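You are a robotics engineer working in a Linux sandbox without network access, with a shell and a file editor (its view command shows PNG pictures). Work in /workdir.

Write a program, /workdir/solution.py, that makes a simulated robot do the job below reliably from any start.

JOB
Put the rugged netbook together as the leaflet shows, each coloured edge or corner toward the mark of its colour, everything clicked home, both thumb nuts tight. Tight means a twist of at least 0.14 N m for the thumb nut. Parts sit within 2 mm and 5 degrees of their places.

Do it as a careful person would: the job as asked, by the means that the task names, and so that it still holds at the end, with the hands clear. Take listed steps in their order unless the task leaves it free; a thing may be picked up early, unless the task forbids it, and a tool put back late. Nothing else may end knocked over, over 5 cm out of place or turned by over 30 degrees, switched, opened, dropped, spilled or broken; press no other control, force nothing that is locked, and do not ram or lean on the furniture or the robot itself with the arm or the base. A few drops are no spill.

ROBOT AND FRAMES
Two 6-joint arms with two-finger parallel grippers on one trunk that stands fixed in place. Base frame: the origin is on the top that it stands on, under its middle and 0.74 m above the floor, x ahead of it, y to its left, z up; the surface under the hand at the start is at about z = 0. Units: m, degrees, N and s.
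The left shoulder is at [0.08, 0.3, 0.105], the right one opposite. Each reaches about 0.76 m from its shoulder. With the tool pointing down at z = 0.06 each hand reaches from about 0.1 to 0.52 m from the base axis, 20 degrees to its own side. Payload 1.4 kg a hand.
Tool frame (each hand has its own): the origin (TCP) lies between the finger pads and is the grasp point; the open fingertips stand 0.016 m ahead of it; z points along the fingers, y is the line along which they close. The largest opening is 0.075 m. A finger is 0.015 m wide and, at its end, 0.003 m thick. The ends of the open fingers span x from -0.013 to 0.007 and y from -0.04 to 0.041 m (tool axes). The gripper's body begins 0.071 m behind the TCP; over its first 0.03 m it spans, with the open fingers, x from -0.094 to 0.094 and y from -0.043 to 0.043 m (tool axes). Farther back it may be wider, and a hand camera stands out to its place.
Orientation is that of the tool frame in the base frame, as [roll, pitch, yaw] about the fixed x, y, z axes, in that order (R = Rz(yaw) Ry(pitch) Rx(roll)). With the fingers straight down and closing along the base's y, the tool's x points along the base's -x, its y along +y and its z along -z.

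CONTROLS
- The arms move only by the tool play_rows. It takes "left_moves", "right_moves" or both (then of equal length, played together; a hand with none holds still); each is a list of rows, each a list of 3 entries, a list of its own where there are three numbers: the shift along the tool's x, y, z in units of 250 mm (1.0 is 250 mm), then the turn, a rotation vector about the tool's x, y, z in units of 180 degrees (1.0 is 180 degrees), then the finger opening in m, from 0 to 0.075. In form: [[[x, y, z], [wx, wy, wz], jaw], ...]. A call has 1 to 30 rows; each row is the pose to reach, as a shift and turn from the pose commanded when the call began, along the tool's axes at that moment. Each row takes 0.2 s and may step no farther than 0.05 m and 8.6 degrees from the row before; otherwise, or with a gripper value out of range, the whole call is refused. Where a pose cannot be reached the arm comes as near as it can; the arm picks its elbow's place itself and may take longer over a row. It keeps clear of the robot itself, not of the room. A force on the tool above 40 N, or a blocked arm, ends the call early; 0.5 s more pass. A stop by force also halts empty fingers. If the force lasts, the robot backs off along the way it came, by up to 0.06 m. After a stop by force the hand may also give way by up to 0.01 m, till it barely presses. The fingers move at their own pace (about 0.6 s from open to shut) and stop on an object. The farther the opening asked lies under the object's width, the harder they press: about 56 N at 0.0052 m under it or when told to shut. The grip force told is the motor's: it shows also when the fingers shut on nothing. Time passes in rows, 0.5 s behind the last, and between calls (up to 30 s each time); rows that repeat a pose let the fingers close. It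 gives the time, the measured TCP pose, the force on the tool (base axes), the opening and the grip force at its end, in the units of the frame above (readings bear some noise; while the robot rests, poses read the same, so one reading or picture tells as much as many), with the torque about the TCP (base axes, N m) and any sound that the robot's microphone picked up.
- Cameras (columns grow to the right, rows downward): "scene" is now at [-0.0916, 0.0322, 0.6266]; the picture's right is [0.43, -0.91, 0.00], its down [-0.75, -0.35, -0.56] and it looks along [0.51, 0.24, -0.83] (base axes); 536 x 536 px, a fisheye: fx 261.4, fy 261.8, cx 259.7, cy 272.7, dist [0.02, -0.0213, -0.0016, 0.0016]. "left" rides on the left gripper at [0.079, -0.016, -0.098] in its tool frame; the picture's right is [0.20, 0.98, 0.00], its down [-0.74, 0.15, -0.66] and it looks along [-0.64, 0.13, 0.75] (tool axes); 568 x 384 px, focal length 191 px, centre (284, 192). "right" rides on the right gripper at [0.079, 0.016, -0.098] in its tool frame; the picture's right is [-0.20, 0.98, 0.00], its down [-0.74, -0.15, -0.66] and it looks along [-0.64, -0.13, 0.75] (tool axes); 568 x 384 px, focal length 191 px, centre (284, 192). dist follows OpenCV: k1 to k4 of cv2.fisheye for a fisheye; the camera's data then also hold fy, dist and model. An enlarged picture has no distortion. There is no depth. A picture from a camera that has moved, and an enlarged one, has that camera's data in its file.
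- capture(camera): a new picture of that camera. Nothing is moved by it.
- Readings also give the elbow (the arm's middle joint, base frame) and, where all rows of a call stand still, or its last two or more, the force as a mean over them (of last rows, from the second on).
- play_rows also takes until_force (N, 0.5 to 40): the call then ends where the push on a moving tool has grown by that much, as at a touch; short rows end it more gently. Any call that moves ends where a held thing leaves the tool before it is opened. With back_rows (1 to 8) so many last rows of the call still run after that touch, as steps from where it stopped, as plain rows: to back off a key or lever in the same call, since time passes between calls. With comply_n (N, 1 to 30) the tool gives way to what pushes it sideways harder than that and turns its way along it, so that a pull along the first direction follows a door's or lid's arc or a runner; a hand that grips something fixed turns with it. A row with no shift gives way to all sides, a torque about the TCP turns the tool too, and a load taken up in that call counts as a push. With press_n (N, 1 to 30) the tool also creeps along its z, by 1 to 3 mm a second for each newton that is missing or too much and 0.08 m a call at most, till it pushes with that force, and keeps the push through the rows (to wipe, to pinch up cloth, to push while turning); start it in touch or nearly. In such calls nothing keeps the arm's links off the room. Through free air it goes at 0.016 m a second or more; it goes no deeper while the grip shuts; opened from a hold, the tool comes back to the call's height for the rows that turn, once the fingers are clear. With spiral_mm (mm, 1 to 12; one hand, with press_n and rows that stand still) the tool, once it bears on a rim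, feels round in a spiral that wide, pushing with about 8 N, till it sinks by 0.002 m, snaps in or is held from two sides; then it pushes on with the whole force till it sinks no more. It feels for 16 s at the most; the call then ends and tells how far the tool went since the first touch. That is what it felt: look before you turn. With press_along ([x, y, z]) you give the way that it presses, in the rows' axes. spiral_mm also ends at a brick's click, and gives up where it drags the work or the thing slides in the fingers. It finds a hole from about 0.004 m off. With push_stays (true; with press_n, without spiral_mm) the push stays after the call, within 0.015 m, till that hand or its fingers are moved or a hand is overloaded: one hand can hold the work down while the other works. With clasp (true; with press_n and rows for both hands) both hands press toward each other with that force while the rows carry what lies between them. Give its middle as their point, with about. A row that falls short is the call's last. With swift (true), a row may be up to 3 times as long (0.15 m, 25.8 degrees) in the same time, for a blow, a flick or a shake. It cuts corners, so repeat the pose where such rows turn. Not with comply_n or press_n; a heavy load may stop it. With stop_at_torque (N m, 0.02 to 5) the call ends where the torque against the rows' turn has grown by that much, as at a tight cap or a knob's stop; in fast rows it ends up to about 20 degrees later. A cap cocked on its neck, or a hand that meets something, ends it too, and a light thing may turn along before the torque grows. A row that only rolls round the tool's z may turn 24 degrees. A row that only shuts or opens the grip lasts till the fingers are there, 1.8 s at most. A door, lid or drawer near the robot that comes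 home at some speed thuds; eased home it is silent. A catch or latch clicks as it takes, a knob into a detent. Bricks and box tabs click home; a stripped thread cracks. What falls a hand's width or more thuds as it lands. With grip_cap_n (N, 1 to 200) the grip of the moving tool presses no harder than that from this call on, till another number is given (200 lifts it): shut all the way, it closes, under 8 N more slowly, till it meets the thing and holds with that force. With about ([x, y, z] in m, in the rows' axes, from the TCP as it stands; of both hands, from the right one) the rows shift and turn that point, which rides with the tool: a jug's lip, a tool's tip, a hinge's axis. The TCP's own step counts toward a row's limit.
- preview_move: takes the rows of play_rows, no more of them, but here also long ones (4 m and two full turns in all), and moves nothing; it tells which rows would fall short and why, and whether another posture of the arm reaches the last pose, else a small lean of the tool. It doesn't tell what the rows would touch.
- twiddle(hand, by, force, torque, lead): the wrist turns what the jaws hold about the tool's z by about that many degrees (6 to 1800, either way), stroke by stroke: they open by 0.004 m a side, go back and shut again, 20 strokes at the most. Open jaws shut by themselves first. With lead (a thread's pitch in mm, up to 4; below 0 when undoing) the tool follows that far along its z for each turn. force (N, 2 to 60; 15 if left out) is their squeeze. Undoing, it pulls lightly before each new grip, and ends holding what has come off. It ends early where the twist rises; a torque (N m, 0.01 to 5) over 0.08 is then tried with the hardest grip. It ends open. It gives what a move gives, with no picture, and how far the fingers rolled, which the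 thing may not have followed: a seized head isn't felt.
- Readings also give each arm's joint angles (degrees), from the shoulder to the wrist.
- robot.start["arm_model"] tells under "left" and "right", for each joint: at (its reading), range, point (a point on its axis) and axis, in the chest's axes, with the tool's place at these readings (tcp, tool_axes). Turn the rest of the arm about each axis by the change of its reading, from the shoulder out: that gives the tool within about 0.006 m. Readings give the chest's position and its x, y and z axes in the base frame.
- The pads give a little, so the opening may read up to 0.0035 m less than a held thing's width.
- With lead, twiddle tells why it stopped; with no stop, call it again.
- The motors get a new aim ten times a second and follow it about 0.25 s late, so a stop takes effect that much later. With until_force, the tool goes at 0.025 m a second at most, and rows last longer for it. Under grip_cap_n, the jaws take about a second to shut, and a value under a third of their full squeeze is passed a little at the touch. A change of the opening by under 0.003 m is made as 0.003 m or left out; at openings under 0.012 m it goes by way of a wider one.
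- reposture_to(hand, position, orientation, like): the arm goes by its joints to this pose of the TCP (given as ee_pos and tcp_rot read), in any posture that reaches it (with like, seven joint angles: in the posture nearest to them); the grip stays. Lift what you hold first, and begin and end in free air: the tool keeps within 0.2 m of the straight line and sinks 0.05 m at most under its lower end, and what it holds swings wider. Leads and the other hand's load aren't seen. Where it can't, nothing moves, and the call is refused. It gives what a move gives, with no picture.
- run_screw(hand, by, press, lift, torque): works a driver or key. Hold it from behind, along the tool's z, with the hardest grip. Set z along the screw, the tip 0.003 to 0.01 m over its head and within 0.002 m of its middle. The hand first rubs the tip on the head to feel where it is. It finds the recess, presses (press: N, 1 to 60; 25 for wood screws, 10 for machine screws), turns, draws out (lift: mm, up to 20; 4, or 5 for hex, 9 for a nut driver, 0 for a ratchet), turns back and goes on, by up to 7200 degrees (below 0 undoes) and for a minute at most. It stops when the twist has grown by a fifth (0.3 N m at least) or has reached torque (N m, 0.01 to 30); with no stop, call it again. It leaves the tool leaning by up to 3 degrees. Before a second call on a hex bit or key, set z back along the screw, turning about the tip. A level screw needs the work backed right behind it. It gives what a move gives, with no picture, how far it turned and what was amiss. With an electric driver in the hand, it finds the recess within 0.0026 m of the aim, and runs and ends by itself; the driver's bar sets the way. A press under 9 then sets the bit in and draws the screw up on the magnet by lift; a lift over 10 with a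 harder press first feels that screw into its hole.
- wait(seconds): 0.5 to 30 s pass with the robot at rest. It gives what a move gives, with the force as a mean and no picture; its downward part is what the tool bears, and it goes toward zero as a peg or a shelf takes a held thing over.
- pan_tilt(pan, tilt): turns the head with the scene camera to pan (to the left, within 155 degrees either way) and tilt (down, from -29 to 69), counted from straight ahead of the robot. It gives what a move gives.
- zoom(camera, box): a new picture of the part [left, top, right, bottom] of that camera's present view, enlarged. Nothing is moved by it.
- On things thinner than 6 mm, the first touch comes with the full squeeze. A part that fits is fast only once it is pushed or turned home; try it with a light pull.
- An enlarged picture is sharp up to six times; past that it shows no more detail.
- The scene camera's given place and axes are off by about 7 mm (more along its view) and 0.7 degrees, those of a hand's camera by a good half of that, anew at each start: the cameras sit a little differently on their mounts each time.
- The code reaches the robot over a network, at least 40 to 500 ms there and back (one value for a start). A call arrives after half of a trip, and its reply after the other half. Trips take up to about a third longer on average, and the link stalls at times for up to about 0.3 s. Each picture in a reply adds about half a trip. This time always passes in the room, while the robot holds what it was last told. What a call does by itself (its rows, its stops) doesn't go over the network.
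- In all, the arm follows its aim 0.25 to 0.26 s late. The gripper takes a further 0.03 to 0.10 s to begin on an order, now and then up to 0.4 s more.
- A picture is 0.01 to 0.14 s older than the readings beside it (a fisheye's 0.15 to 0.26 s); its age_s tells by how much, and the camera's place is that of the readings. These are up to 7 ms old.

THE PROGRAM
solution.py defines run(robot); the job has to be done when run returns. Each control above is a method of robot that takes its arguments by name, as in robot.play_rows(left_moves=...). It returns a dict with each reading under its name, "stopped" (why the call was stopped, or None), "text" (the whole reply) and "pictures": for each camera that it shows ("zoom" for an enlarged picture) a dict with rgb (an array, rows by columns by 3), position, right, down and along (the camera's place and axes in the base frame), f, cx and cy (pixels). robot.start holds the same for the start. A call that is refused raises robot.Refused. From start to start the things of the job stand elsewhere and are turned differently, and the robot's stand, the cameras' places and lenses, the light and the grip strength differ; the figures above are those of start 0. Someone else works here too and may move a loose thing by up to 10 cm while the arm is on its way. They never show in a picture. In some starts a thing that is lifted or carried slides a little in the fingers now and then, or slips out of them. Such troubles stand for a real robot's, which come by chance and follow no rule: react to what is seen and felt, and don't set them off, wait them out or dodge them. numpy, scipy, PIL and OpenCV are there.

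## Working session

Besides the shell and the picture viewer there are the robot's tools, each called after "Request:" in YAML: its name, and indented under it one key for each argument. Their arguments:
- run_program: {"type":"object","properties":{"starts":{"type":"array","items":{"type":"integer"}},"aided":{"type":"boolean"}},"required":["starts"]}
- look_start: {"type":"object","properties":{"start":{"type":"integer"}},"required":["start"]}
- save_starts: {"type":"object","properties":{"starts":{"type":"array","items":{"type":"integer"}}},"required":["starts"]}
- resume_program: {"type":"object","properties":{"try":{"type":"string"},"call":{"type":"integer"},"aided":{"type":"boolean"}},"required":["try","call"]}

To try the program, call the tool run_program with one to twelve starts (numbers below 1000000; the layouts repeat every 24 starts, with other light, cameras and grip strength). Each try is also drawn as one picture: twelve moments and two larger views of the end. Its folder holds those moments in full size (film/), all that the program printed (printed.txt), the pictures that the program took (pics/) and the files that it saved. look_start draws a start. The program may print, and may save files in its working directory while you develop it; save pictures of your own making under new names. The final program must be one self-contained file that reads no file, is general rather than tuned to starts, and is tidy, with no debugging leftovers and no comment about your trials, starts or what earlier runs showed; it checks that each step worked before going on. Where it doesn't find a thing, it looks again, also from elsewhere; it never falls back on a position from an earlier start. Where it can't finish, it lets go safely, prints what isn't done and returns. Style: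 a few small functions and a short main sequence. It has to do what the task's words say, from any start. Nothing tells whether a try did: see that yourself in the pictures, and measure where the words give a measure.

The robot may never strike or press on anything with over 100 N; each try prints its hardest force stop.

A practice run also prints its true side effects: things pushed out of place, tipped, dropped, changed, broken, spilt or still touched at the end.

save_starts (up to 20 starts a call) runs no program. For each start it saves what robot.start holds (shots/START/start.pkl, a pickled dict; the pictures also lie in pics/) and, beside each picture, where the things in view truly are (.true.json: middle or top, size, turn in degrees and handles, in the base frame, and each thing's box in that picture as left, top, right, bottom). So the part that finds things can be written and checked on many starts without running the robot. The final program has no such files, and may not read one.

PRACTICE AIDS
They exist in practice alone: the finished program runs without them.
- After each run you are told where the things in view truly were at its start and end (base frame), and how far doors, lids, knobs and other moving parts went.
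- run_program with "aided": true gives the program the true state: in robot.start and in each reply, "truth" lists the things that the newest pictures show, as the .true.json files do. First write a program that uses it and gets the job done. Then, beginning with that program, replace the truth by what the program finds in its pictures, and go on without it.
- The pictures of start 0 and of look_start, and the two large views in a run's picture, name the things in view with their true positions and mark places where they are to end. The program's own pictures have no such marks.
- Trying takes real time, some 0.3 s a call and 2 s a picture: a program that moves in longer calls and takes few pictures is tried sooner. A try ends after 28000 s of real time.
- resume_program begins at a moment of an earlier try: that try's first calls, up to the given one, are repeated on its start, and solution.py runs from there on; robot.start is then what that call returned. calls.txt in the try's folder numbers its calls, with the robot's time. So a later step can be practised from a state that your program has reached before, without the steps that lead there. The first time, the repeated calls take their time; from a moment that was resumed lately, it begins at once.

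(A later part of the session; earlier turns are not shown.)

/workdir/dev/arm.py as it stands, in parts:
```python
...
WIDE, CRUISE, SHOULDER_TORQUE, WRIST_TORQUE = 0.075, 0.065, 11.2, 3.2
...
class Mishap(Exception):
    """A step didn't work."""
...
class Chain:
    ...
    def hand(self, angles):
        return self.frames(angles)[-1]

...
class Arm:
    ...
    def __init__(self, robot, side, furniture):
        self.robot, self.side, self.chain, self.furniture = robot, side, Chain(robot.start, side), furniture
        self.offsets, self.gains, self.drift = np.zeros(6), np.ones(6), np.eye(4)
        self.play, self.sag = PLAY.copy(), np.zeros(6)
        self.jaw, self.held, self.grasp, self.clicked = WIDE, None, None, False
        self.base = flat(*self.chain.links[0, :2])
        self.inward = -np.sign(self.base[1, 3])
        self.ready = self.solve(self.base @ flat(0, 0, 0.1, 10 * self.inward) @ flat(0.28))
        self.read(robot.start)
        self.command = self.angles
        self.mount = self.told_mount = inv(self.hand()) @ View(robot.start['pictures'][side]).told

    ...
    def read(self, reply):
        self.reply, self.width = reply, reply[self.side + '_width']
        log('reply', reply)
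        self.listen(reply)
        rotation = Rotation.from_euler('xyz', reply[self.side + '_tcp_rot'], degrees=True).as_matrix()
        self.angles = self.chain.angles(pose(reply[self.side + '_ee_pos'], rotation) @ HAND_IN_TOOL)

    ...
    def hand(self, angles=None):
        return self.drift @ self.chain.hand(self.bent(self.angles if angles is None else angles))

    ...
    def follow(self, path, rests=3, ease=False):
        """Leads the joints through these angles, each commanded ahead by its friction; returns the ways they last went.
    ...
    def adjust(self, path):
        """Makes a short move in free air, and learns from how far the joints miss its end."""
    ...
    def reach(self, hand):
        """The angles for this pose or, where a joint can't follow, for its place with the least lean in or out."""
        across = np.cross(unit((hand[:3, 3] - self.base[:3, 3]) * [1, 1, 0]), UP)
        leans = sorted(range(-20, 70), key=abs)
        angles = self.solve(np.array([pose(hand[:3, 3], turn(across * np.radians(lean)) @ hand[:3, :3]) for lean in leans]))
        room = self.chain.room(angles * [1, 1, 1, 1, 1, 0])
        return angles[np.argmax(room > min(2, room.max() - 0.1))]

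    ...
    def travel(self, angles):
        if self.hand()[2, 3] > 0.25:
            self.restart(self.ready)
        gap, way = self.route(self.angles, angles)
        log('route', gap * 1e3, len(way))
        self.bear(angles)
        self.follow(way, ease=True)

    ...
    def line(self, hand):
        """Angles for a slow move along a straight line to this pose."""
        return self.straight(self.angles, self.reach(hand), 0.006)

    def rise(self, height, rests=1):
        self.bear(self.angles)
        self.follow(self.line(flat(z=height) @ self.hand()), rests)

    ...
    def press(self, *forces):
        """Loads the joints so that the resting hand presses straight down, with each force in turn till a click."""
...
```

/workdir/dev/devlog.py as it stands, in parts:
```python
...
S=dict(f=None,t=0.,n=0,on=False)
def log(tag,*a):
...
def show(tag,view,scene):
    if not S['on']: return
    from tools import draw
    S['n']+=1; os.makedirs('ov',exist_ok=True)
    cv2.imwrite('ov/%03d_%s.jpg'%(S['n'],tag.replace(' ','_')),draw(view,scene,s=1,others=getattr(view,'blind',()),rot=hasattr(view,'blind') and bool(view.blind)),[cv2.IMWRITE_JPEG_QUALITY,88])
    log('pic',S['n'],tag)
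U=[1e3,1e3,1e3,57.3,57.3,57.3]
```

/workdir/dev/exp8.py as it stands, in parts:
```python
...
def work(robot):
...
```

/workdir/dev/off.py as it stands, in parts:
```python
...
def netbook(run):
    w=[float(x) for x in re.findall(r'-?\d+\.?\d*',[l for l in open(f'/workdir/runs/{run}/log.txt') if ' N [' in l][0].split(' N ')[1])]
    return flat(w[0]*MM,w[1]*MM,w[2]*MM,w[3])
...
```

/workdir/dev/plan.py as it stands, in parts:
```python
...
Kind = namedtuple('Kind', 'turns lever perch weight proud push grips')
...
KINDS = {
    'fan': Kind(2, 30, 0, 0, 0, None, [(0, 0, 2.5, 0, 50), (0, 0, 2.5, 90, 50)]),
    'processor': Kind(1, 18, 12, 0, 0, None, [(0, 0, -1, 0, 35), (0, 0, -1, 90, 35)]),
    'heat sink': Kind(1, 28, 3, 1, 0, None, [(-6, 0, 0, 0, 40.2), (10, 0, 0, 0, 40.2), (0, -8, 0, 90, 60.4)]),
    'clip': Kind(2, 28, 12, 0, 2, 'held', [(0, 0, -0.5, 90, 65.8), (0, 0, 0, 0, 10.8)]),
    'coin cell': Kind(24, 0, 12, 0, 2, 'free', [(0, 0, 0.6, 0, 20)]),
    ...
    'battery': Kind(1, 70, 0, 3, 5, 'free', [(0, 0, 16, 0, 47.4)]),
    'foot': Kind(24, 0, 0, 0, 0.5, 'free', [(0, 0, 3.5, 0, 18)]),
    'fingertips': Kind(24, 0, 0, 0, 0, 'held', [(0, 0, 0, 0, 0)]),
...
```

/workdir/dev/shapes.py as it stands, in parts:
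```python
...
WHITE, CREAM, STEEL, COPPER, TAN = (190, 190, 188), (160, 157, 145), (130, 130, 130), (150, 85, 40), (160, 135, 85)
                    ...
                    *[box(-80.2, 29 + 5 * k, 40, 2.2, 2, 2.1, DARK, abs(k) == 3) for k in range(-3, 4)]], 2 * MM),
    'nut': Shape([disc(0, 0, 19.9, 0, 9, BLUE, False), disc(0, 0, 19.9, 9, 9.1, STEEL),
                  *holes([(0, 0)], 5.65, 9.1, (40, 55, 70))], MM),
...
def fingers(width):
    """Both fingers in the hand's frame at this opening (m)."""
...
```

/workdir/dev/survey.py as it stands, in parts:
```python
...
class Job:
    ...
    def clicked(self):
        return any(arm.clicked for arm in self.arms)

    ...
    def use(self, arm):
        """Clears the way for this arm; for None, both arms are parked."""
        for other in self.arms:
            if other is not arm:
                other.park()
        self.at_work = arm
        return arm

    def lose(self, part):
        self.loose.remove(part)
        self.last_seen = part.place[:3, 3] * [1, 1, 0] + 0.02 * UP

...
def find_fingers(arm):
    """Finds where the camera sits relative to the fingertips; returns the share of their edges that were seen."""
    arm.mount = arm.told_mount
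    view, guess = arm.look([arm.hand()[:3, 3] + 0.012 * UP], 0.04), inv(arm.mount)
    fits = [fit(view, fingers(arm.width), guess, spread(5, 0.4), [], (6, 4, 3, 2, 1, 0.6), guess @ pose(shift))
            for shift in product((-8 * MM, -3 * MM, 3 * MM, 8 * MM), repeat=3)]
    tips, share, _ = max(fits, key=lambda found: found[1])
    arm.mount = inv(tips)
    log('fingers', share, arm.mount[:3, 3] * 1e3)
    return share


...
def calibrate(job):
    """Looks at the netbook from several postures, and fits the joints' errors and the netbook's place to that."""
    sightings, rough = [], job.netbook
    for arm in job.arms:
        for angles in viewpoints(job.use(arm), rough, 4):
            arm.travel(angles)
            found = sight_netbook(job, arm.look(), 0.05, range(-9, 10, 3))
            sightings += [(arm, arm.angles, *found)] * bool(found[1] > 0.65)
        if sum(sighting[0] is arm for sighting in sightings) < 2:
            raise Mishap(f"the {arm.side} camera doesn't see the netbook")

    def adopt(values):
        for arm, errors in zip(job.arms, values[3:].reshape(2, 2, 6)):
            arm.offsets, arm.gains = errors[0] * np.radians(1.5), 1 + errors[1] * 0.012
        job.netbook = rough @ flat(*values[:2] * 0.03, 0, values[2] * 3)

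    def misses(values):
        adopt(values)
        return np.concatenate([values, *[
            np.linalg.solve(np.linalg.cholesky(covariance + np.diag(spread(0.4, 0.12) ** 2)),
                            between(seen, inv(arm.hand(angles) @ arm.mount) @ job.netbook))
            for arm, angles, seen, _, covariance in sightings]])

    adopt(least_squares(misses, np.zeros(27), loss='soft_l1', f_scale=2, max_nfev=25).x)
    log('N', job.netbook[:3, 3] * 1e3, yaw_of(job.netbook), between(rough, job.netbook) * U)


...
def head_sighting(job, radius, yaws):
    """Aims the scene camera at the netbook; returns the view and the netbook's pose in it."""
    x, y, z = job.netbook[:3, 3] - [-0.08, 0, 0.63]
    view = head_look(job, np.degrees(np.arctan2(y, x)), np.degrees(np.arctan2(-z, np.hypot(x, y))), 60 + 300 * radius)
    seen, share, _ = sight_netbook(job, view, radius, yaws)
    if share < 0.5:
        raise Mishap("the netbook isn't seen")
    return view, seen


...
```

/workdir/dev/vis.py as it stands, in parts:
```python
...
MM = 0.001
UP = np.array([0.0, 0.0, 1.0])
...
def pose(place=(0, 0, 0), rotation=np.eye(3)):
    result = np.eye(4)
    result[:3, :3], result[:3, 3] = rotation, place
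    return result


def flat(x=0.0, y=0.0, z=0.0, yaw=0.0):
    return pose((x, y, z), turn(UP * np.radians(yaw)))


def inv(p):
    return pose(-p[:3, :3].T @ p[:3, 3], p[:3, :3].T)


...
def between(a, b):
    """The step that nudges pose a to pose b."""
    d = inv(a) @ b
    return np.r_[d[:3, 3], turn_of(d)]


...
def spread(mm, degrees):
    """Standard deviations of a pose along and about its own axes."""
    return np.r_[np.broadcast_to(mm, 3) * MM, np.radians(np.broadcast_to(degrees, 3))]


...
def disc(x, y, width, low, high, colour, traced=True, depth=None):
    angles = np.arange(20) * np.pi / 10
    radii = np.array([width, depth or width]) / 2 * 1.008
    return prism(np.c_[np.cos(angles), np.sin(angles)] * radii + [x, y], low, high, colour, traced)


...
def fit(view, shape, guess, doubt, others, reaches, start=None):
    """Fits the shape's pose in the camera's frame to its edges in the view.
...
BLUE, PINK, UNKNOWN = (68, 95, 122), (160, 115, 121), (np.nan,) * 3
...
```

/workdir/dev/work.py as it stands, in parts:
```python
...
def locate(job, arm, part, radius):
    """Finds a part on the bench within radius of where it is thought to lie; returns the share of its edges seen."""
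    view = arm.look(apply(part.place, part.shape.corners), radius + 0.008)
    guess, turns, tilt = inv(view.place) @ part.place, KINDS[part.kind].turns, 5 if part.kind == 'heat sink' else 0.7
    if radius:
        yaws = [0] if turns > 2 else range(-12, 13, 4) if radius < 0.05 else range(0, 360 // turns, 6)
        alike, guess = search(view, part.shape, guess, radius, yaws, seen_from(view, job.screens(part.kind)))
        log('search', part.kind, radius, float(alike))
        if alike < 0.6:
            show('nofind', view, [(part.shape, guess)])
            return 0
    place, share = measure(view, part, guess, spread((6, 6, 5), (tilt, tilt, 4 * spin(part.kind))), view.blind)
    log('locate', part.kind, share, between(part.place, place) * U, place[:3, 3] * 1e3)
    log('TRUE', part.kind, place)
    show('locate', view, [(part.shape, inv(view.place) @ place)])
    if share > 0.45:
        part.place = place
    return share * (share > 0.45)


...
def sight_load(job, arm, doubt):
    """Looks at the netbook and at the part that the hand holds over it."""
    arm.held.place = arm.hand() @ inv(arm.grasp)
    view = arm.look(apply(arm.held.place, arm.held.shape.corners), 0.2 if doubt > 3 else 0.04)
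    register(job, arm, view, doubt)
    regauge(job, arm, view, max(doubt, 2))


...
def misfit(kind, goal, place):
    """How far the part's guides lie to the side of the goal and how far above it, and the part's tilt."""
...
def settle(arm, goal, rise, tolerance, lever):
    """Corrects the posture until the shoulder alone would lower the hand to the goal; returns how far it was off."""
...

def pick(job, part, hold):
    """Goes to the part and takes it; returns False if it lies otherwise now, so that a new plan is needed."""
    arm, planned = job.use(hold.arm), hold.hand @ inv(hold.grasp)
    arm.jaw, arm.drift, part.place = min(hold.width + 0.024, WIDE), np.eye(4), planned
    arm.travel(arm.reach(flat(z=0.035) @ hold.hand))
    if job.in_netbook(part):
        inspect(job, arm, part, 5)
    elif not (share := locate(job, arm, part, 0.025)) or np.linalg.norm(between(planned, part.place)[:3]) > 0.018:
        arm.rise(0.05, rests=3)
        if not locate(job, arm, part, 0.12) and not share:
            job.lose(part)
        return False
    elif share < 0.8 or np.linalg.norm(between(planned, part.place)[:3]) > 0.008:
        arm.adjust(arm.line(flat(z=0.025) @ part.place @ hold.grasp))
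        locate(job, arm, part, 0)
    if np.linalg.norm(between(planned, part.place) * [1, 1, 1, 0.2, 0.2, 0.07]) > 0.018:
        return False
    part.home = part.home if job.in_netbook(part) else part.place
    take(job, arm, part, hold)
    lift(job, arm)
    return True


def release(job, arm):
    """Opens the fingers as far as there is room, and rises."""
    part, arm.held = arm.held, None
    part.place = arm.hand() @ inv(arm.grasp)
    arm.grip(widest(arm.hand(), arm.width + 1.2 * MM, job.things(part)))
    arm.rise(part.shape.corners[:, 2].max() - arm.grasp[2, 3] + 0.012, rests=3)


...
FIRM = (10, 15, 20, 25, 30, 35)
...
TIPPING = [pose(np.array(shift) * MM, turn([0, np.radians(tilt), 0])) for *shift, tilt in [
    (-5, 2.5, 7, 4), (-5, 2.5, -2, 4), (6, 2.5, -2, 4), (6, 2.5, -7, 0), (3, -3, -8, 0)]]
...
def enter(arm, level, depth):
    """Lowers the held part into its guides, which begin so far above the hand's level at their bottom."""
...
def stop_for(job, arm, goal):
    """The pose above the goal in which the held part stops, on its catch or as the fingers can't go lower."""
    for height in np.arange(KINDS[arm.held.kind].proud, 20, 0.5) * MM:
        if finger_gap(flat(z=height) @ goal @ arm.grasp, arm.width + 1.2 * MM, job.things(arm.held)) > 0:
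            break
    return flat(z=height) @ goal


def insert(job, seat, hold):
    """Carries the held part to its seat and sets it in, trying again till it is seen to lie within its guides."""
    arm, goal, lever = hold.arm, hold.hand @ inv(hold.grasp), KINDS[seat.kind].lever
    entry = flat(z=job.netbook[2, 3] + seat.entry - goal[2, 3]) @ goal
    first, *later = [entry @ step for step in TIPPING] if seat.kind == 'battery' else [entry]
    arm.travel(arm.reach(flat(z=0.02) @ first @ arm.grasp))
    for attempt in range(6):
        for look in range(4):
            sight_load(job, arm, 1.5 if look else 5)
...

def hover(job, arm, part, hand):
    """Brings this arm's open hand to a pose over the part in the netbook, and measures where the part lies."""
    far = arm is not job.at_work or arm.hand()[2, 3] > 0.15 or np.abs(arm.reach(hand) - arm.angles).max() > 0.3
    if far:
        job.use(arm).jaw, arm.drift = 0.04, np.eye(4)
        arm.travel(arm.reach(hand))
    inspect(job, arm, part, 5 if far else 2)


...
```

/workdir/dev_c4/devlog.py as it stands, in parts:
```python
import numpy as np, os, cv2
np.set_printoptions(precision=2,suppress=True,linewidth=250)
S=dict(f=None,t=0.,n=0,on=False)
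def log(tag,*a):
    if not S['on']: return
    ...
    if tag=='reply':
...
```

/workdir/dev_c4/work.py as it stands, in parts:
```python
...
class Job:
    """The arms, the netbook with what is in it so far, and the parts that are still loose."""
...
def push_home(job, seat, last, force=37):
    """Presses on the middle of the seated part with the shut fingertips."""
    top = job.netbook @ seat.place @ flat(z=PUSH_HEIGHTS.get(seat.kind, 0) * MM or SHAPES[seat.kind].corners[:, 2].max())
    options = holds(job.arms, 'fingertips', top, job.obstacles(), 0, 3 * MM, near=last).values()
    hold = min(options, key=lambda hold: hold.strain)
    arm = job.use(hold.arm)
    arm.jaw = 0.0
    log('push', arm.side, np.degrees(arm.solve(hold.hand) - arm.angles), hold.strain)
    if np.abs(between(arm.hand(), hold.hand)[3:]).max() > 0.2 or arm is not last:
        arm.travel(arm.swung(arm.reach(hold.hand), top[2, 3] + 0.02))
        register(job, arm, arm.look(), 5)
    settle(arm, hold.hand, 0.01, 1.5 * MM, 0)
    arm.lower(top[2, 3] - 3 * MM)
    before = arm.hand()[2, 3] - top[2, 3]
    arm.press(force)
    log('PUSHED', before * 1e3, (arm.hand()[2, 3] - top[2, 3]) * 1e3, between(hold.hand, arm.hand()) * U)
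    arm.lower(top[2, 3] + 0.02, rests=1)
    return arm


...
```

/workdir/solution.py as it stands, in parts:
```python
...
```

View /workdir/start0/pics/000_scene.png

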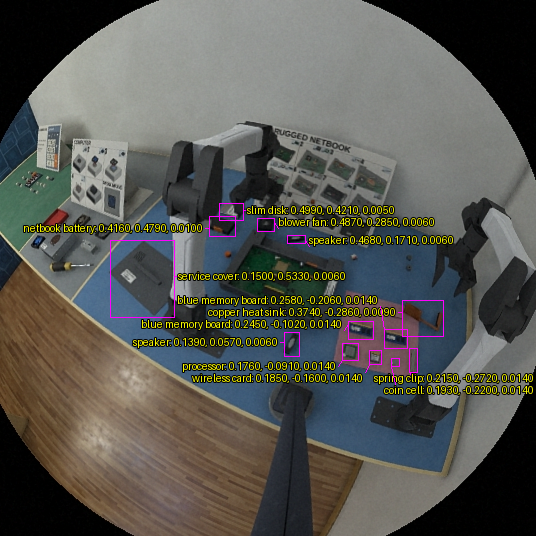

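```bash
cd /workdir && mkdir -p backup/c10a && cp dev/*.py backup/c10a/ && python - <<'EOF'
import re
def sub(path, old, new):
    s=open(path).read()
    assert s.count(old)==1,(path,old[:60],s.count(old))
    open(path,'w').write(s.replace(old,new))

# 1 calibration
sub('dev/survey.py','''    """Finds where the camera sits relative to the fingertips; returns the share of their edges that were seen."""
    arm.mount = arm.told_mount
    view, guess = arm.look([arm.hand()[:3, 3] + 0.012 * UP], 0.04), inv(arm.mount)
    fits = [fit(view, fingers(arm.width), guess, spread(5, 0.4), [], (6, 4, 3, 2, 1, 0.6), guess @ pose(shift))
            for shift in product((-8 * MM, -3 * MM, 3 * MM, 8 * MM), repeat=3)]
    tips, share, _ = max(fits, key=lambda found: found[1])
    arm.mount = inv(tips)
    log('fingers', share, arm.mount[:3, 3] * 1e3)
    return share
''','''    """Finds where the camera sits relative to the fingertips, unless an earlier picture has shown that clearly."""
    if arm.clarity < 0.93:
        view, guess = arm.look([arm.hand()[:3, 3] + 0.012 * UP], 0.04), inv(arm.told_mount)
        for shift in product((-8 * MM, -3 * MM, 3 * MM, 8 * MM), repeat=3):
            tips, share, _ = fit(view, fingers(arm.width), guess, spread(5, 0.4), [], (6, 4, 3, 2, 1, 0.6), guess @ pose(shift))
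            if share > arm.clarity:
                arm.mount, arm.clarity = inv(tips), share
        log('FINGERS', arm.clarity, arm.mount[:3, 3] * 1e3)
''')
sub('dev/survey.py','''            arm.travel(angles)
            found = sight_netbook''','''            arm.travel(angles)
            find_fingers(arm)
            found = sight_netbook''')
sub('dev/survey.py','flat(*values[:2] * 0.03, 0, values[2] * 3)','flat(*values[:2] * 0.012, 0, values[2])')
sub('dev/arm.py','self.jaw, self.held, self.grasp, self.clicked = WIDE, None, None, False','self.jaw, self.held, self.grasp, self.clicked, self.clarity = WIDE, None, None, False, 0')

# 2 insert
sub('dev/plan.py',"'foot': Kind(24, 0, 0, 0, 0.5, 'free',","'foot': Kind(24, 0, 0, 0, 0.5, 'held',")
s=open('dev/work.py').read()
a=s.index('def insert(job'); b=s.index('def hover(')
s=s[:a]+'''def aim_at(job, arm, place, tolerance):
    """Brings the held part over this place, looking again after each correction."""
    for look in range(4):
        sight_load(job, arm, 1.5 if look else 5)
        if settle(arm, place @ arm.grasp, 0.006, tolerance, KINDS[arm.held.kind].lever) < 2.5 * MM and look:
            return


def insert(job, seat, hold):
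    """Carries the held part to its seat and sets it in, trying again till it clicks or is seen within its guides."""
    arm, goal, kind, allowance = hold.arm, hold.hand @ inv(hold.grasp), KINDS[seat.kind], np.eye(4)
    entry = flat(z=job.netbook[2, 3] + seat.entry - goal[2, 3]) @ goal
    first, *later = [entry @ step for step in TIPPING] if seat.kind == 'battery' else [entry]
    arm.travel(arm.reach(flat(z=0.02) @ first @ arm.grasp))
    for attempt in range(6):
        aim_at(job, arm, allowance @ first, (1.5 if later else 0.6) * MM)
        stop = stop_for(job, arm, goal)
        depth = entry[2, 3] - stop[2, 3]
        if depth < -2.5 * MM:
            raise Mishap(f'the {seat.kind} is held too low')
        for place in later:
            arm.follow(arm.line(place @ arm.grasp))
            log('tipped', between(entry, arm.hand() @ inv(arm.grasp)) * U, arm.reply.get(arm.side + '_mean force'))
        enter(arm, (stop @ arm.grasp)[2, 3], depth)
        if job.clicked():
            return
        sight_load(job, arm, 1.5)
        aside, above, tilt = misfit(seat.kind, stop, arm.held.place)
        log('SEATED', attempt, aside * 1e3, above * 1e3, depth * 1e3)
        inside = aside < 2.5 * MM and above < depth - 2 * MM and tilt * kind.lever < 4
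        resting = aside < (1.2 + attempt / 4) * MM and above < max(depth, 0) + 1.5 * MM
        if kind.push == 'held' and aside < 3 * MM:
            arm.press(*FIRM)
        if job.clicked() or (inside or resting and seat.entry < 7 * MM) and (kind.push != 'held' or attempt > 2):
            return
        # A part that rests on its guides is at a known height, so what the camera says beyond that is its error of depth.
        sight = arm.held.place[:3, 3] - (arm.hand() @ arm.mount)[:3, 3]
        error = np.clip(arm.held.place[2, 3] - entry[2, 3] + 0.5 * MM, -3 * MM, 3 * MM)
        allowance = flat(*sight[:2] / sight[2] * error * (attempt % 3 < 2 and not later))
        log('allowance', allowance[:2, 3] * 1e3)
        arm.rise(max(depth - above, 0) + 0.012, rests=3)
    raise Mishap(f"the {seat.kind} doesn't go into its seat")


def set_in(job, seat, hold):
    """Sets the held part into its seat and lets go."""
    part = hold.arm.held
    for arm in job.arms:
        arm.clicked = False
    insert(job, seat, hold)
    release(job, hold.arm)
    part.place, part.seated = flat(z=KINDS[seat.kind].proud * MM) @ hold.hand @ inv(hold.grasp), True


'''+s[b:]
open('dev/work.py','w').write(s)

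# 3 register
sub('dev/work.py',"    if share < 0.5:\n        show('noreg'","    if share < (0.5 if doubt > 3 else 0.25):\n        show('noreg'")
# 4 locate
sub('dev/work.py','''    if radius:
        yaws =''','''    alike = 1
    if radius:
        yaws =''')
sub('dev/work.py','''        if alike < 0.6:
            show('nofind', view, [(part.shape, guess)])
            return 0
''','''        if alike < 0.35:
            show('nofind', view, [(part.shape, guess)])
            return 0
''')
sub('dev/work.py','''    if share > 0.45:
        part.place = place
    return share * (share > 0.45)
''','''    if share < (0.45 if alike > 0.6 else 0.75):
        return 0
    part.place = place
    return share
''')
sub('dev/work.py','''    elif not (share := locate(job, arm, part, 0.025)) or np.linalg.norm(between(planned, part.place)[:3]) > 0.018:
        arm.rise(0.05, rests=3)
        if not locate(job, arm, part, 0.12) and not share:
            job.lose(part)
        return False
    elif share < 0.8 or np.linalg.norm(between(planned, part.place)[:3]) > 0.008:
        arm.adjust(arm.line(flat(z=0.025) @ part.place @ hold.grasp))
        locate(job, arm, part, 0)
    if np.linalg.norm(between(planned, part.place) * [1, 1, 1, 0.2, 0.2, 0.07]) > 0.018:
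        return False
''','''    elif not approach(job, arm, part, hold):
        job.lose(part)
        return False
    if strayed(hold, part) > 0.02:
        return False
''')
sub('dev/work.py','''def pick(job, part, hold):
''','''def strayed(hold, part):
    """How far the part lies from where the hold was planned for, with its turn counted in."""
    return np.linalg.norm(between(hold.hand @ inv(hold.grasp), part.place) * [1, 1, 1, 0.15, 0.15, 0.07])


def approach(job, arm, part, hold):
    """From above the hold, finds the part on the bench, if need be from higher up; returns whether it was seen."""
    share = locate(job, arm, part, 0.025)
    if not share or strayed(hold, part) > 0.02:
        arm.rise(0.05, rests=3)
        if not (locate(job, arm, part, 0.12) or share):
            return False
        share = 0
    if strayed(hold, part) < 0.02 and (share < 0.8 or strayed(hold, part) > 0.008):
        arm.adjust(arm.line(flat(z=0.025) @ part.place @ hold.grasp))
        locate(job, arm, part, 0)
    return True


def pick(job, part, hold):
''')
sub('dev/work.py','''    arm, planned = job.use(hold.arm), hold.hand @ inv(hold.grasp)
    arm.jaw, arm.drift, part.place = min(hold.width + 0.024, WIDE), np.eye(4), planned
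''','''    arm = job.use(hold.arm)
    arm.jaw, arm.drift, part.place = min(hold.width + 0.024, WIDE), np.eye(4), hold.hand @ inv(hold.grasp)
''')
# 5 nut
sub('dev/shapes.py',"disc(0, 0, 19.9, 0, 9, BLUE, False), disc(0, 0, 19.9, 9, 9.1, STEEL)","disc(0, 0, 19.65, 0, 9, BLUE, False), disc(0, 0, 19.65, 9, 9.1, STEEL)")
EOF
cat dev/an_bias.py dev/tools.py dev/truth.py
```

```text
import re,sys,glob,numpy as np,collections
H={'fan':11,'processor':3.2,'heat sink':1,'clip':2.6,'coin cell':3.2,'wireless card':3.3,'memory':3.9,'speaker':12,'inlet':12,'disk':8.6,'cover':12,'nut':9,'battery':20,'foot':13}
D=collections.defaultdict(lambda:collections.defaultdict(list))
for run in sys.argv[1:]:
    last=''
    for l in open(run+'/log.txt'):
        m=re.match(r'\d+ TRUE ([a-z ]+) \[(.*?)\] (\S+) tilt (\d+) \[(.*), (.*)\] mine \[(.*)\]',l)
        if m:
            c=np.array(m[2].split(),float); me=np.array(m[7].split(),float)
            mid=(c[2]+(float(m[5])+float(m[6]))*500)/2
            if last in('regauge','inspect') and int(m[4])<5 and np.linalg.norm(c[:2]-me[:2])<50: D[m[1]][run[-9:].strip('_0/'),last[0]].append(me[2]+H[m[1]]/2-mid)
        else:
            w=l.split()
            if len(w)>1 and w[1] in('regauge','inspect','locate','RUMMAGED'): last=w[1]
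for k,d in D.items(): print(k,' '.join('%s%s:%.1f(%d)'%(r[0].split('start')[-1],r[1],np.median(v),len(v)) for r,v in d.items()))
import sys; sys.path.insert(0,'/workdir/dev')
from vis import *
import pickle, json, glob
from stitch import load, gam
def draw(view,scene,backdrop=(np.nan,)*3,s=2,others=(),rot=True):
    im=cv2.resize(gam(np.clip(view.rgb,0,255)),None,fx=s,fy=s,interpolation=cv2.INTER_CUBIC)[:,:,::-1].copy()
    for k,(sh,pl) in enumerate(scene):
        idx,n,ch=expected_edges(view,sh,pl,[x for j,x in enumerate(scene) if j!=k]+list(others),3000)
        px=(view.pixels(apply(pl,sh.edges[idx,:3]))+.5)*s-.5
        for p in px: cv2.circle(im,tuple(int(v) for v in np.round(p*16)),12,[(255,0,255),(0,255,255),(255,255,0)][k%3],-1,cv2.LINE_AA,4)
    return im[::-1,::-1].copy() if rot else im
def fit_params(build,p0,data,reaches=(2,1,.6,.5),backdrop=(np.nan,)*3,sig=3.,free_pose=None,spacing=1.0137*MM,quiet=False):
    """build(p)->prisms; data: list of [views, place, others, guess]; joint fit of parameters (mm) and, optionally, poses"""
    names=list(p0); p=dict(p0); n=len(names); N=n+(6*len(data) if free_pose is not None else 0)
    for reach in reaches:
        cache={}
        def shape_for(arg):
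            if arg not in cache:
                bl=(lambda p:build(p)) if arg is None else (lambda p:build(p,arg))
                sh=Shape(bl(p),spacing); dP=[]
                for k in names:
                    for eps in (1e-4,-1e-4):
                        s2=Shape(bl({**p,k:p[k]+eps}),spacing)
                        if len(s2.edges)==len(sh.edges) and np.abs(s2.edges[:,:3]-sh.edges[:,:3]).max()<1e-5: break
                    else: raise Exception(k)
                    dP.append((s2.edges[:,:3]-sh.edges[:,:3])/eps)
                cache[arg]=sh,np.array(dP)
            return cache[arg]
        J=[];O=[];W=[];S=[]
        for di,(views,place,others,_) in enumerate(data):
            for v in views:
                sh,dP=shape_for(getattr(v,'arg',None))
                idx,nr,ch=expected_edges(v,sh,place,others,backdrop,2500)
                if len(idx)<2: continue
                pts=sh.edges[idx,:3]; seen=apply(place,pts); span=max(2,int(round(reach*MM*v.f/np.median(seen[:,2]))))
                o,w=edge_candidates(v,v.pixels(seen),nr,ch,span); sl=edge_slopes(v,place,pts,nr)
                j=np.zeros((len(idx),N)); j[:,:n]=np.einsum('kij,ij->ik',dP[:,idx],sl[:,:3])
                if free_pose is not None: j[:,n+6*di:n+6*di+6]=sl
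                J.append(j);O.append(o);W.append(w);S.append(np.full(len(idx),span))
        J,O,W,S=map(np.concatenate,(J,O,W,S))
        sg=np.array([sig.get(k,3.) if isinstance(sig,dict) else sig for k in names])
        prior=np.diag(np.r_[sg**-2.,np.tile(free_pose**-2.,len(data)) if free_pose is not None else []])
        back=np.r_[[p0[k]-p[k] for k in names],np.concatenate([between(d[1],d[3]) for d in data]) if free_pose is not None else []]
        step=np.zeros(N)
        for width in np.geomspace(.6,.15,8):
            m=O-(J@step)[:,None]; sc=np.maximum(width*S,.8)[:,None]; b=W/(1+(m/sc)**2)**2; pk=b.argmax(1)[:,None]
            w=np.take_along_axis(b,pk,1)[:,0]/(4*sc[:,0]**2); H=prior+(J.T*w)@J
            step=np.linalg.solve(H,prior@back+J.T@(w*np.take_along_axis(O,pk,1)[:,0]))
        for i,k in enumerate(names): p[k]+=step[i]
        if free_pose is not None:
            for di,d in enumerate(data): d[1]=nudge(d[1],step[n+6*di:n+6*di+6])
    sd=np.sqrt(np.diag(np.linalg.inv(H)))
    if not quiet: print(' '.join(f'{k}={p[k]:.2f}'+('' if sd[i]<.15 else f'(±{sd[i]:.1f})') for i,k in enumerate(names)),'| share %.2f n %d'%(np.mean(((np.abs(m)<1.3)&(W>.1)).any(1)),len(W)))
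    return p
def groups(run):
    """pictures of a run, grouped by camera pose"""
    out=[]
    for f in sorted(glob.glob(f'{run}/pics/*.png')):
        if '/000_' in f or 'scene' in f: continue
        p=load(f); v=View(p); v.name=f
        if 'zoom' in f and out and np.abs(out[-1][0].told-v.told).max()<2e-3: out[-1].append(v)
        else: out.append([v])
    return out
import sys; sys.path.insert(0,'/workdir/dev')
from shapes import *
import json,glob,pickle
NAMES={'processor':'processor','blower fan':'fan','copper heat sink':'heat sink','slim disk':'disk','charging inlet':'inlet','speaker':'speaker','service cover':'cover','spring clip':'clip','blue memory board':'memory','wireless card':'wireless card','coin cell':'coin cell','netbook battery':'battery','rubber foot':'foot','thumb nut':'nut'}
def convert(t):
    k=NAMES[t['name']]; c=t['centre']; z=max(t['foot_top_z'][0],0)
    P=flat(c[0],c[1],z,t['yaw'])
    if k=='clip': P=P@flat(yaw=30.26)
    if k=='heat sink': P=flat(c[0],c[1],max(c[2]-.003,0.),t['yaw'])@flat(.0363,.015)
    return k,P
def parts(st):
    T={}
    for f in glob.glob(f'/workdir/shots/{st%24}/pics/*.true.json'):
        for t in json.load(open(f))['things']: T[(t['name'],tuple(t['centre']))]=t
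    return [convert(t) for t in T.values()]
class Fake:
    def __init__(s,st): s.start=pickle.load(open(f'/workdir/shots/{st}/start.pkl','rb'))
```

```bash
cd /workdir && python - <<'EOF'
s=open('dev/devlog.py').read()
s=s.replace("    log('pic',S['n'],tag)\n","""    import pickle, shapes
    names={id(v):k for k,v in shapes.SHAPES.items()}
    pickle.dump(dict(n=S['n'],t=S['t'],tag=tag,f=view.f,centre=view.centre,told=view.told,place=view.place,truth=S.get('truth'),scene=[(names.get(id(s),len(s.blocks)),p) for s,p in scene],blind=[(s.corners[:,1].max(),p) for s,p in view.blind]),open('meta.pkl','ab'))
    log('pic',S['n'],tag)
""")
open('dev/devlog.py','w').write(s)
open('dev/whole.py','w').write('''import sys; sys.path.insert(0,'/workdir/dev')
import main, devlog
def run(robot):
    devlog.S['on']=True
    keep=main.Job.finish
    def finish(job,seat,part): keep(job,seat,part); devlog.log('DONE',seat.kind,len(job.todo))
    main.Job.finish=finish
    main.run(robot); devlog.log('END')
''')
EOF
cp dev/whole.py solution.py; cd dev && python -c "import main" && df -h /workdir | tail -1; du -sh /workdir/runs
```

```text
/dev/vda        252G  2.9G   79G   4% /
1.1G	/workdir/runs
```

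Request:
run_program:
  starts: [8,4,13,3]
  aided: true

```text
start 8: the program ran to its end; ended at 3278 s after 1385 calls; force stops 0; side effects: none; picture: runs/024_start8/film.png
truly, at the start (base frame, m): processor middle [0.214, -0.066, 0.014], turned -6.0 degrees; blower fan middle [0.484, 0.28, 0.006], turned -77.0 degrees; copper heat sink middle [0.363, -0.122, 0.008], turned 106.0 degrees; slim disk middle [0.481, 0.175, 0.005], turned 2.0 degrees; speaker middle [0.517, 0.071, 0.006], turned 85.0 degrees; speaker middle [0.465, 0.031, 0.006], turned -61.0 degrees; service cover middle [0.216, 0.498, 0.006], turned 174.0 degrees; spring clip middle [0.209, -0.252, 0.014], turned -36.0 degrees; blue memory board middle [0.279, -0.093, 0.014], turned -96.0 degrees; blue memory board middle [0.268, -0.198, 0.014], turned -96.0 degrees; wireless card middle [0.207, -0.136, 0.014], turned -96.0 degrees; coin cell middle [0.2, -0.195, 0.014], turned -96.0 degrees; thumb nut middle [0.6, -0.26, 0.005], turned 16.0 degrees; thumb nut middle [0.319, -0.334, 0.005], turned -107.0 degrees; netbook battery middle [0.435, 0.45, 0.01], turned -94.0 degrees; rubber foot middle [0.31, 0.345, 0.007], turned 93.0 degrees
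truly, at the end (base frame, m): service cover middle [0.287, 0.15, 0.044], turned -90.0 degrees; thumb nut middle [0.219, 0.115, 0.045], turned 19.0 degrees; thumb nut middle [0.356, 0.114, 0.045], turned 111.0 degrees; netbook battery middle [0.395, 0.15, 0.031], turned -90.0 degrees; rubber foot middle [0.31, 0.345, 0.007], turned 93.0 degrees; rubber foot middle [0.354, 0.379, 0.007], turned -177.0 degrees; rubber foot middle [0.573, 0.518, 0.007], turned 83.0 degrees; rubber foot middle [0.589, 0.437, 0.007], turned -166.0 degrees
the coin cell is held too low
the right hand doesn't settle
the left arm was stopped: left hand out of reach, approached as far as the arm can
the left arm was stopped: stopped in row 12 (left hand): the held thing left the tool; the commanded pose is now the measured one
the left arm was stopped: stopped in row 21 (left hand): the held thing left the tool; the commanded pose is now the measured one
the left arm was stopped: stopped in row 20 (left hand): the held thing left the tool; the commanded pose is now the measured one
the left arm was stopped: stopped in row 21 (left hand): the held thing left the tool; the commanded pose is now the measured one
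the left arm was stopped: stopped in row 21 (left hand): the held thing left the tool; the commanded pose is now the measured one
the battery doesn't lie in its seat
the battery doesn't lie in its seat
the fingers didn't close on the battery as they should
the fingers didn't close on the battery as they should
the fingers didn't close on the battery as they should
the fingers didn't close on the battery as they should
the fingers didn't close on the battery as they should
the fingers didn't close on the battery as they should
Not fitted: battery, foot, foot, foot, foot

start 4: the program ran to its end; ended at 335 s after 77 calls; force stops 0; side effects: none; picture: runs/024_start4/film.png
truly, at the start (base frame, m): processor middle [0.245, -0.161, 0.014], turned 2.0 degrees; blower fan middle [0.682, 0.312, 0.006], turned -2.0 degrees; copper heat sink middle [0.542, -0.376, 0.003], turned -24.0 degrees; slim disk middle [0.49, 0.111, 0.005], turned 7.0 degrees; charging inlet middle [0.412, 0.233, 0.006], turned 70.0 degrees; speaker middle [0.555, -0.256, 0.006], turned 176.0 degrees; speaker middle [0.125, -0.021, 0.006], turned -54.0 degrees; service cover middle [0.244, 0.459, 0.006], turned 82.0 degrees; spring clip middle [0.266, -0.346, 0.014], turned -28.0 degrees; blue memory board middle [0.313, -0.179, 0.014], turned -88.0 degrees; blue memory board middle [0.316, -0.284, 0.014], turned -88.0 degrees; wireless card middle [0.247, -0.231, 0.014], turned -88.0 degrees; coin cell middle [0.249, -0.291, 0.014], turned -88.0 degrees; thumb nut middle [0.545, -0.395, 0.005], turned 23.0 degrees; thumb nut middle [0.381, -0.419, 0.005], turned -93.0 degrees; netbook battery middle [0.533, 0.512, 0.01], turned 86.0 degrees
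truly, at the end (base frame, m): processor middle [0.245, -0.161, 0.014], turned 2.0 degrees; blower fan middle [0.682, 0.312, 0.006], turned -2.0 degrees; copper heat sink middle [0.542, -0.376, 0.003], turned -24.0 degrees; slim disk middle [0.49, 0.111, 0.005], turned 7.0 degrees; charging inlet middle [0.412, 0.233, 0.006], turned 70.0 degrees; speaker middle [0.555, -0.256, 0.006], turned 176.0 degrees; speaker middle [0.125, -0.021, 0.006], turned -54.0 degrees; service cover middle [0.244, 0.459, 0.006], turned 82.0 degrees; spring clip middle [0.266, -0.346, 0.014], turned -28.0 degrees; blue memory board middle [0.313, -0.179, 0.014], turned -88.0 degrees; blue memory board middle [0.316, -0.284, 0.014], turned -88.0 degrees; wireless card middle [0.247, -0.231, 0.014], turned -88.0 degrees; thumb nut middle [0.381, -0.419, 0.005], turned -93.0 degrees; netbook battery middle [0.533, 0.512, 0.01], turned 86.0 degrees; rubber foot middle [0.425, 0.3, 0.007], turned -158.0 degrees; rubber foot middle [0.466, 0.344, 0.007], turned 123.0 degrees
no way is found to bring the fan to its seat
no way is found to bring the fan to its seat
no way is found to bring the fan to its seat
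no way is found to bring the fan to its seat
no way is found to bring the fan to its seat
no way is found to bring the fan to its seat
no way is found to bring the fan to its seat
no way is found to bring the fan to its seat
Not fitted: fan, processor, heat sink, clip, coin cell, wireless card, memory, memory, speaker, speaker, inlet, disk, cover, nut, nut, battery, foot, foot, foot, foot

start 13: the program ran to its end; ended at 1592 s after 703 calls; force stops 0; side effects: none; picture: runs/024_start13/film.png
truly, at the start (base frame, m): processor middle [0.189, -0.015, 0.014], turned 0.0 degrees; blower fan middle [0.433, 0.288, 0.006], turned -148.0 degrees; copper heat sink middle [0.366, -0.168, 0.01], turned 67.0 degrees; slim disk middle [0.426, 0.157, 0.005], turned 5.0 degrees; charging inlet middle [0.444, -0.043, 0.006], turned -3.0 degrees; speaker middle [0.502, -0.193, 0.006], turned -88.0 degrees; speaker middle [0.418, 0.057, 0.006], turned 105.0 degrees; service cover middle [0.123, 0.533, 0.006], turned 71.0 degrees; spring clip middle [0.204, -0.2, 0.014], turned -30.0 degrees; blue memory board middle [0.256, -0.035, 0.014], turned -90.0 degrees; blue memory board middle [0.256, -0.14, 0.014], turned -90.0 degrees; wireless card middle [0.189, -0.085, 0.014], turned -90.0 degrees; coin cell middle [0.189, -0.145, 0.014], turned -90.0 degrees; thumb nut middle [0.271, -0.26, 0.005], turned 18.0 degrees; thumb nut middle [0.219, -0.281, 0.005], turned -53.0 degrees; netbook battery middle [0.391, 0.494, 0.01], turned -85.0 degrees
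truly, at the end (base frame, m): blower fan middle [0.259, 0.277, 0.029], turned -90.0 degrees; copper heat sink middle [0.27, 0.253, 0.029], turned -90.0 degrees; slim disk middle [0.426, 0.157, 0.005], turned 5.0 degrees; speaker middle [0.502, -0.193, 0.006], turned -88.0 degrees; speaker middle [0.418, 0.057, 0.006], turned 105.0 degrees; service cover middle [0.123, 0.533, 0.006], turned 71.0 degrees; spring clip middle [0.224, -0.259, 0.006], turned 32.0 degrees; blue memory board middle [0.263, -0.084, 0.014], turned -87.0 degrees; blue memory board middle [0.268, -0.189, 0.014], turned -88.0 degrees; wireless card middle [0.199, -0.136, 0.014], turned -87.0 degrees; coin cell middle [0.202, -0.195, 0.014], turned -88.0 degrees; thumb nut middle [0.274, -0.279, 0.005], turned 24.0 degrees; thumb nut middle [0.219, -0.281, 0.005], turned -53.0 degrees; netbook battery middle [0.391, 0.494, 0.01], turned -85.0 degrees; rubber foot middle [0.568, 0.494, 0.007], turned 36.0 degrees; rubber foot middle [0.546, 0.54, 0.007], turned 43.0 degrees
the clip doesn't go into its seat
the clip doesn't go into its seat
the left hand doesn't settle
the fingers didn't close on the clip as they should
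the left hand doesn't settle
the left hand doesn't settle
the fingers didn't close on the clip as they should
the left hand doesn't settle
Not fitted: clip, coin cell, wireless card, memory, memory, speaker, speaker, inlet, disk, cover, nut, nut, battery, foot, foot, foot, foot

start 3: the program ran to its end; ended at 1199 s after 476 calls; force stops 0; side effects: none; picture: runs/024_start3/film.png
truly, at the start (base frame, m): processor middle [0.216, -0.066, 0.014], turned 4.0 degrees; blower fan middle [0.477, 0.242, 0.006], turned -1.0 degrees; copper heat sink middle [0.491, -0.322, 0.003], turned 94.0 degrees; slim disk middle [0.093, 0.135, 0.005], turned -62.0 degrees; charging inlet middle [0.477, 0.138, 0.006], turned 176.0 degrees; speaker middle [0.472, -0.022, 0.006], turned -165.0 degrees; speaker middle [0.588, -0.085, 0.006], turned 114.0 degrees; service cover middle [0.203, 0.516, 0.006], turned 62.0 degrees; spring clip middle [0.242, -0.249, 0.014], turned -27.0 degrees; blue memory board middle [0.284, -0.081, 0.014], turned -86.0 degrees; blue memory board middle [0.29, -0.186, 0.014], turned -86.0 degrees; wireless card middle [0.22, -0.136, 0.014], turned -86.0 degrees; coin cell middle [0.224, -0.195, 0.014], turned -86.0 degrees; thumb nut middle [0.198, -0.329, 0.005], turned -55.0 degrees; thumb nut middle [0.567, -0.217, 0.005], turned 173.0 degrees; netbook battery middle [0.422, 0.427, 0.01], turned 110.0 degrees
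truly, at the end (base frame, m): blower fan middle [0.308, 0.228, 0.029], turned -90.0 degrees; copper heat sink middle [0.318, 0.203, 0.029], turned -90.0 degrees; slim disk middle [0.093, 0.135, 0.005], turned -62.0 degrees; charging inlet middle [0.477, 0.138, 0.006], turned 176.0 degrees; speaker middle [0.475, -0.032, 0.008], turned -170.0 degrees; speaker middle [0.588, -0.085, 0.006], turned 114.0 degrees; service cover middle [0.203, 0.516, 0.006], turned 62.0 degrees; spring clip middle [0.334, 0.166, 0.035], turned 90.0 degrees; blue memory board middle [0.287, 0.154, 0.027], turned -90.0 degrees; blue memory board middle [0.243, 0.154, 0.027], turned -90.0 degrees; wireless card middle [0.262, 0.23, 0.027], turned -90.0 degrees; coin cell middle [0.327, 0.117, 0.027], turned -177.0 degrees; thumb nut middle [0.198, -0.329, 0.005], turned -55.0 degrees; netbook battery middle [0.422, 0.427, 0.01], turned 110.0 degrees; rubber foot middle [0.538, 0.468, 0.007], turned 63.0 degrees; rubber foot middle [0.48, 0.186, 0.007], turned -20.0 degrees
no way is found to bring the speaker to its seat
no way is found to bring the speaker to its seat
no way is found to bring the speaker to its seat
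no way is found to bring the speaker to its seat
no way is found to bring the speaker to its seat
no way is found to bring the speaker to its seat
no way is found to bring the speaker to its seat
no way is found to bring the speaker to its seat
Not fitted: speaker, speaker, inlet, disk, cover, nut, nut, battery, foot, foot, foot, foot
```

```bash
cd /workdir; cat > dev/sm.sh <<'EOF'
#!/bin/bash
# summary of a run's log: usage sm.sh run [from_t] [to_t]
awk -v a=${2:-0} -v b=${3:-99999} '{split($1,p,"/"); if (p[1]+0>=a && p[1]+0<=b) print}' /workdir/runs/$1/log.txt | grep -E " (${P:-=====|DONE|MISHAP|SEATED|RUMMAGED|FINGERS|N|END|NUT|laid}) ?" | grep -v " move " | cut -c1-${W:-150}
EOF
chmod +x dev/sm.sh; P="=====|DONE|MISHAP|SEATED|RUMMAGED|FINGERS|N \[|END|NUT|laid" dev/sm.sh 024_start8
```

```text
0/6 FINGERS 0.95 [-76.58 -14.56 109.85]
0/14 FINGERS 0.97 [-79.34  16.73 110.44]
119/146 N [288.88 150.27  23.5 ] -90.00 [ 0.22  1.02  0.    0.    0.   -0.47]
119/246 ===== fan left 50.00 strain 1.93 2.39 lean 5.00
202/324 SEATED 0 0.25 0.94 7.00
217/342 DONE fan 19
217/343 ===== processor left 35.00 strain 1.48 3.10 lean 0.00
265/416 SEATED 0 0.55 2.49 2.70
282/441 DONE processor 18
282/442 ===== heat sink left 60.40 strain 1.88 3.78 lean 5.00
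331/509 SEATED 0 0.99 0.55 9.40
351/540 DONE heat sink 17
351/547 ===== clip right 10.80 strain 2.34 1.59 lean 5.00
411/622 laid [-1.1   1.77  4.66  0.54  1.65  0.12]
414/626 ===== clip left 10.80 strain 1.45 2.45 lean 0.00
474/708 SEATED 0 0.92 4.25 1.90
508/770 SEATED 1 1.57 1.27 0.90
516/784 DONE clip 16
516/785 ===== coin cell left 20.00 strain 2.84 4.89 lean 5.00
551/827 MISHAP the coin cell is held too low
569/854 laid [-1.99  1.05  1.73  0.84 -0.24 -0.12]
584/875 ===== coin cell right 20.00 strain 1.93 6.04 lean 5.00
633/932 SEATED 0 0.56 0.05 -0.25
674/975 DONE coin cell 15
674/975 ===== wireless card left 30.00 strain 1.94 3.46 lean 5.00
714/1035 SEATED 0 0.18 0.70 -2.30
730/1054 DONE wireless card 14
730/1055 ===== memory left 67.80 strain 1.70 2.92 lean 5.00
771/1115 SEATED 0 0.68 1.68 -1.80
790/1152 SEATED 1 2.38 2.12 -1.80
810/1190 SEATED 2 1.65 1.26 -1.80
835/1224 DONE memory 13
835/1224 ===== memory right 29.90 strain 2.72 4.73 lean 15.00
882/1280 SEATED 0 1.32 -0.46 -0.80
905/1322 SEATED 1 1.98 3.64 -0.80
918/1345 SEATED 2 2.72 -0.26 -0.80
945/1392 MISHAP the right hand doesn't settle
964/1418 laid [-0.4   0.67  1.53  1.97  1.61 -0.37]
978/1437 ===== memory right 67.80 strain 2.88 5.69 lean 15.00
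1019/1487 SEATED 0 0.50 1.46 0.70
1055/1520 DONE memory 12
1055/1521 ===== speaker left 56.00 strain 3.08 3.67 lean 10.00
1097/1570 SEATED 0 0.87 0.29 8.00
1115/1594 DONE speaker 11
1115/1595 ===== speaker left 15.80 strain 4.09 2.14 lean 5.00
1170/1657 SEATED 0 0.40 0.13 8.00
1192/1692 DONE speaker 10
1192/1701 ===== inlet left 13.60 strain 6.99 4.63 lean 25.00
1264/1763 MISHAP the left arm was stopped: left hand out of reach, approached as far as the arm can
1297/1801 laid [ 1.98  3.14 -0.94  1.27 -0.11 -1.65]
1313/1834 ===== inlet left 13.60 strain 7.65 7.36 lean 35.00
1370/1884 laid [ 6.75  0.7   0.59 -0.21  0.3  -0.24]
1374/1887 ===== inlet right 13.60 strain 1.94 3.44 lean 10.00
1431/1954 SEATED 0 0.26 0.50 4.70
1464/1990 DONE inlet 9
1464/1991 ===== disk left 54.00 strain 1.55 2.30 lean 0.00
1502/2043 SEATED 0 0.47 0.08 4.70
1519/2068 DONE disk 8
1519/2068 ===== cover left 13.00 strain 1.91 1.37 lean 0.00
1585/2158 SEATED 0 1.48 10.69 10.00
1610/2202 SEATED 1 0.28 1.93 10.00
1628/2228 DONE cover 7
1628/2230 ===== nut right 19.60 strain 1.88 3.92 lean 10.00
1683/2300 SEATED 0 0.66 0.33 4.00
1707/2326 NUT False 0.27 4.35
1838/2554 NUT False 2.37 3.27
1930/2708 NUT True 3.01 0.98
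1930/2708 DONE nut 6
1930/2708 ===== nut right 19.60 strain 4.31 2.66 lean 15.00
1994/2775 SEATED 0 0.76 1.43 4.00
2020/2800 NUT False 0.50 4.72
2160/3031 NUT False 1.49 3.48
2300/3241 MISHAP the left arm was stopped: stopped in row 12 (left hand): the held thing left the tool; the commanded pose is now the measured one
2326/3271 NUT False 1.79 2.38
2386/3356 MISHAP the left arm was stopped: stopped in row 21 (left hand): the held thing left the tool; the commanded pose is now the measured one
2413/3389 NUT False 1.61 2.13
2449/3445 MISHAP the left arm was stopped: stopped in row 20 (left hand): the held thing left the tool; the commanded pose is now the measured one
2476/3476 NUT False 1.52 2.09
2512/3532 MISHAP the left arm was stopped: stopped in row 21 (left hand): the held thing left the tool; the commanded pose is now the measured one
2538/3563 NUT False 1.46 2.04
2574/3619 MISHAP the left arm was stopped: stopped in row 21 (left hand): the held thing left the tool; the commanded pose is now the measured one
2601/3650 NUT False 1.46 2.00
2692/3785 NUT True 0.86 1.49
2730/3841 NUT True 0.70 1.37
2767/3899 NUT True 0.49 1.23
2767/3899 DONE nut 5
2767/3900 ===== battery left 47.40 strain 1.48 2.79 lean 0.00
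2816/3979 SEATED 0 1.65 10.13 12.80
2843/4042 SEATED 1 1.81 9.17 12.80
2867/4098 SEATED 2 1.74 4.07 12.80
2888/4135 MISHAP the battery doesn't lie in its seat
2904/4158 ===== battery left 47.40 strain 2.58 2.69 lean 0.00
2981/4297 SEATED 0 1.00 7.12 12.80
3003/4342 MISHAP the battery doesn't lie in its seat
3025/4369 ===== battery left 47.40 strain 2.75 2.70 lean 0.00
3058/4400 MISHAP the fingers didn't close on the battery as they should
3072/4422 ===== battery left 47.40 strain 2.64 2.78 lean 0.00
3100/4448 MISHAP the fingers didn't close on the battery as they should
3113/4468 ===== battery left 47.40 strain 3.73 2.69 lean 0.00
3139/4488 MISHAP the fingers didn't close on the battery as they should
3153/4509 ===== battery left 47.40 strain 3.65 2.79 lean 0.00
3178/4532 MISHAP the fingers didn't close on the battery as they should
3191/4553 ===== battery left 47.40 strain 4.77 2.79 lean 0.00
3220/4580 MISHAP the fingers didn't close on the battery as they should
3232/4606 ===== battery left 47.40 strain 5.02 2.69 lean 0.00
3263/4649 MISHAP the fingers didn't close on the battery as they should
3278/4662 END
```

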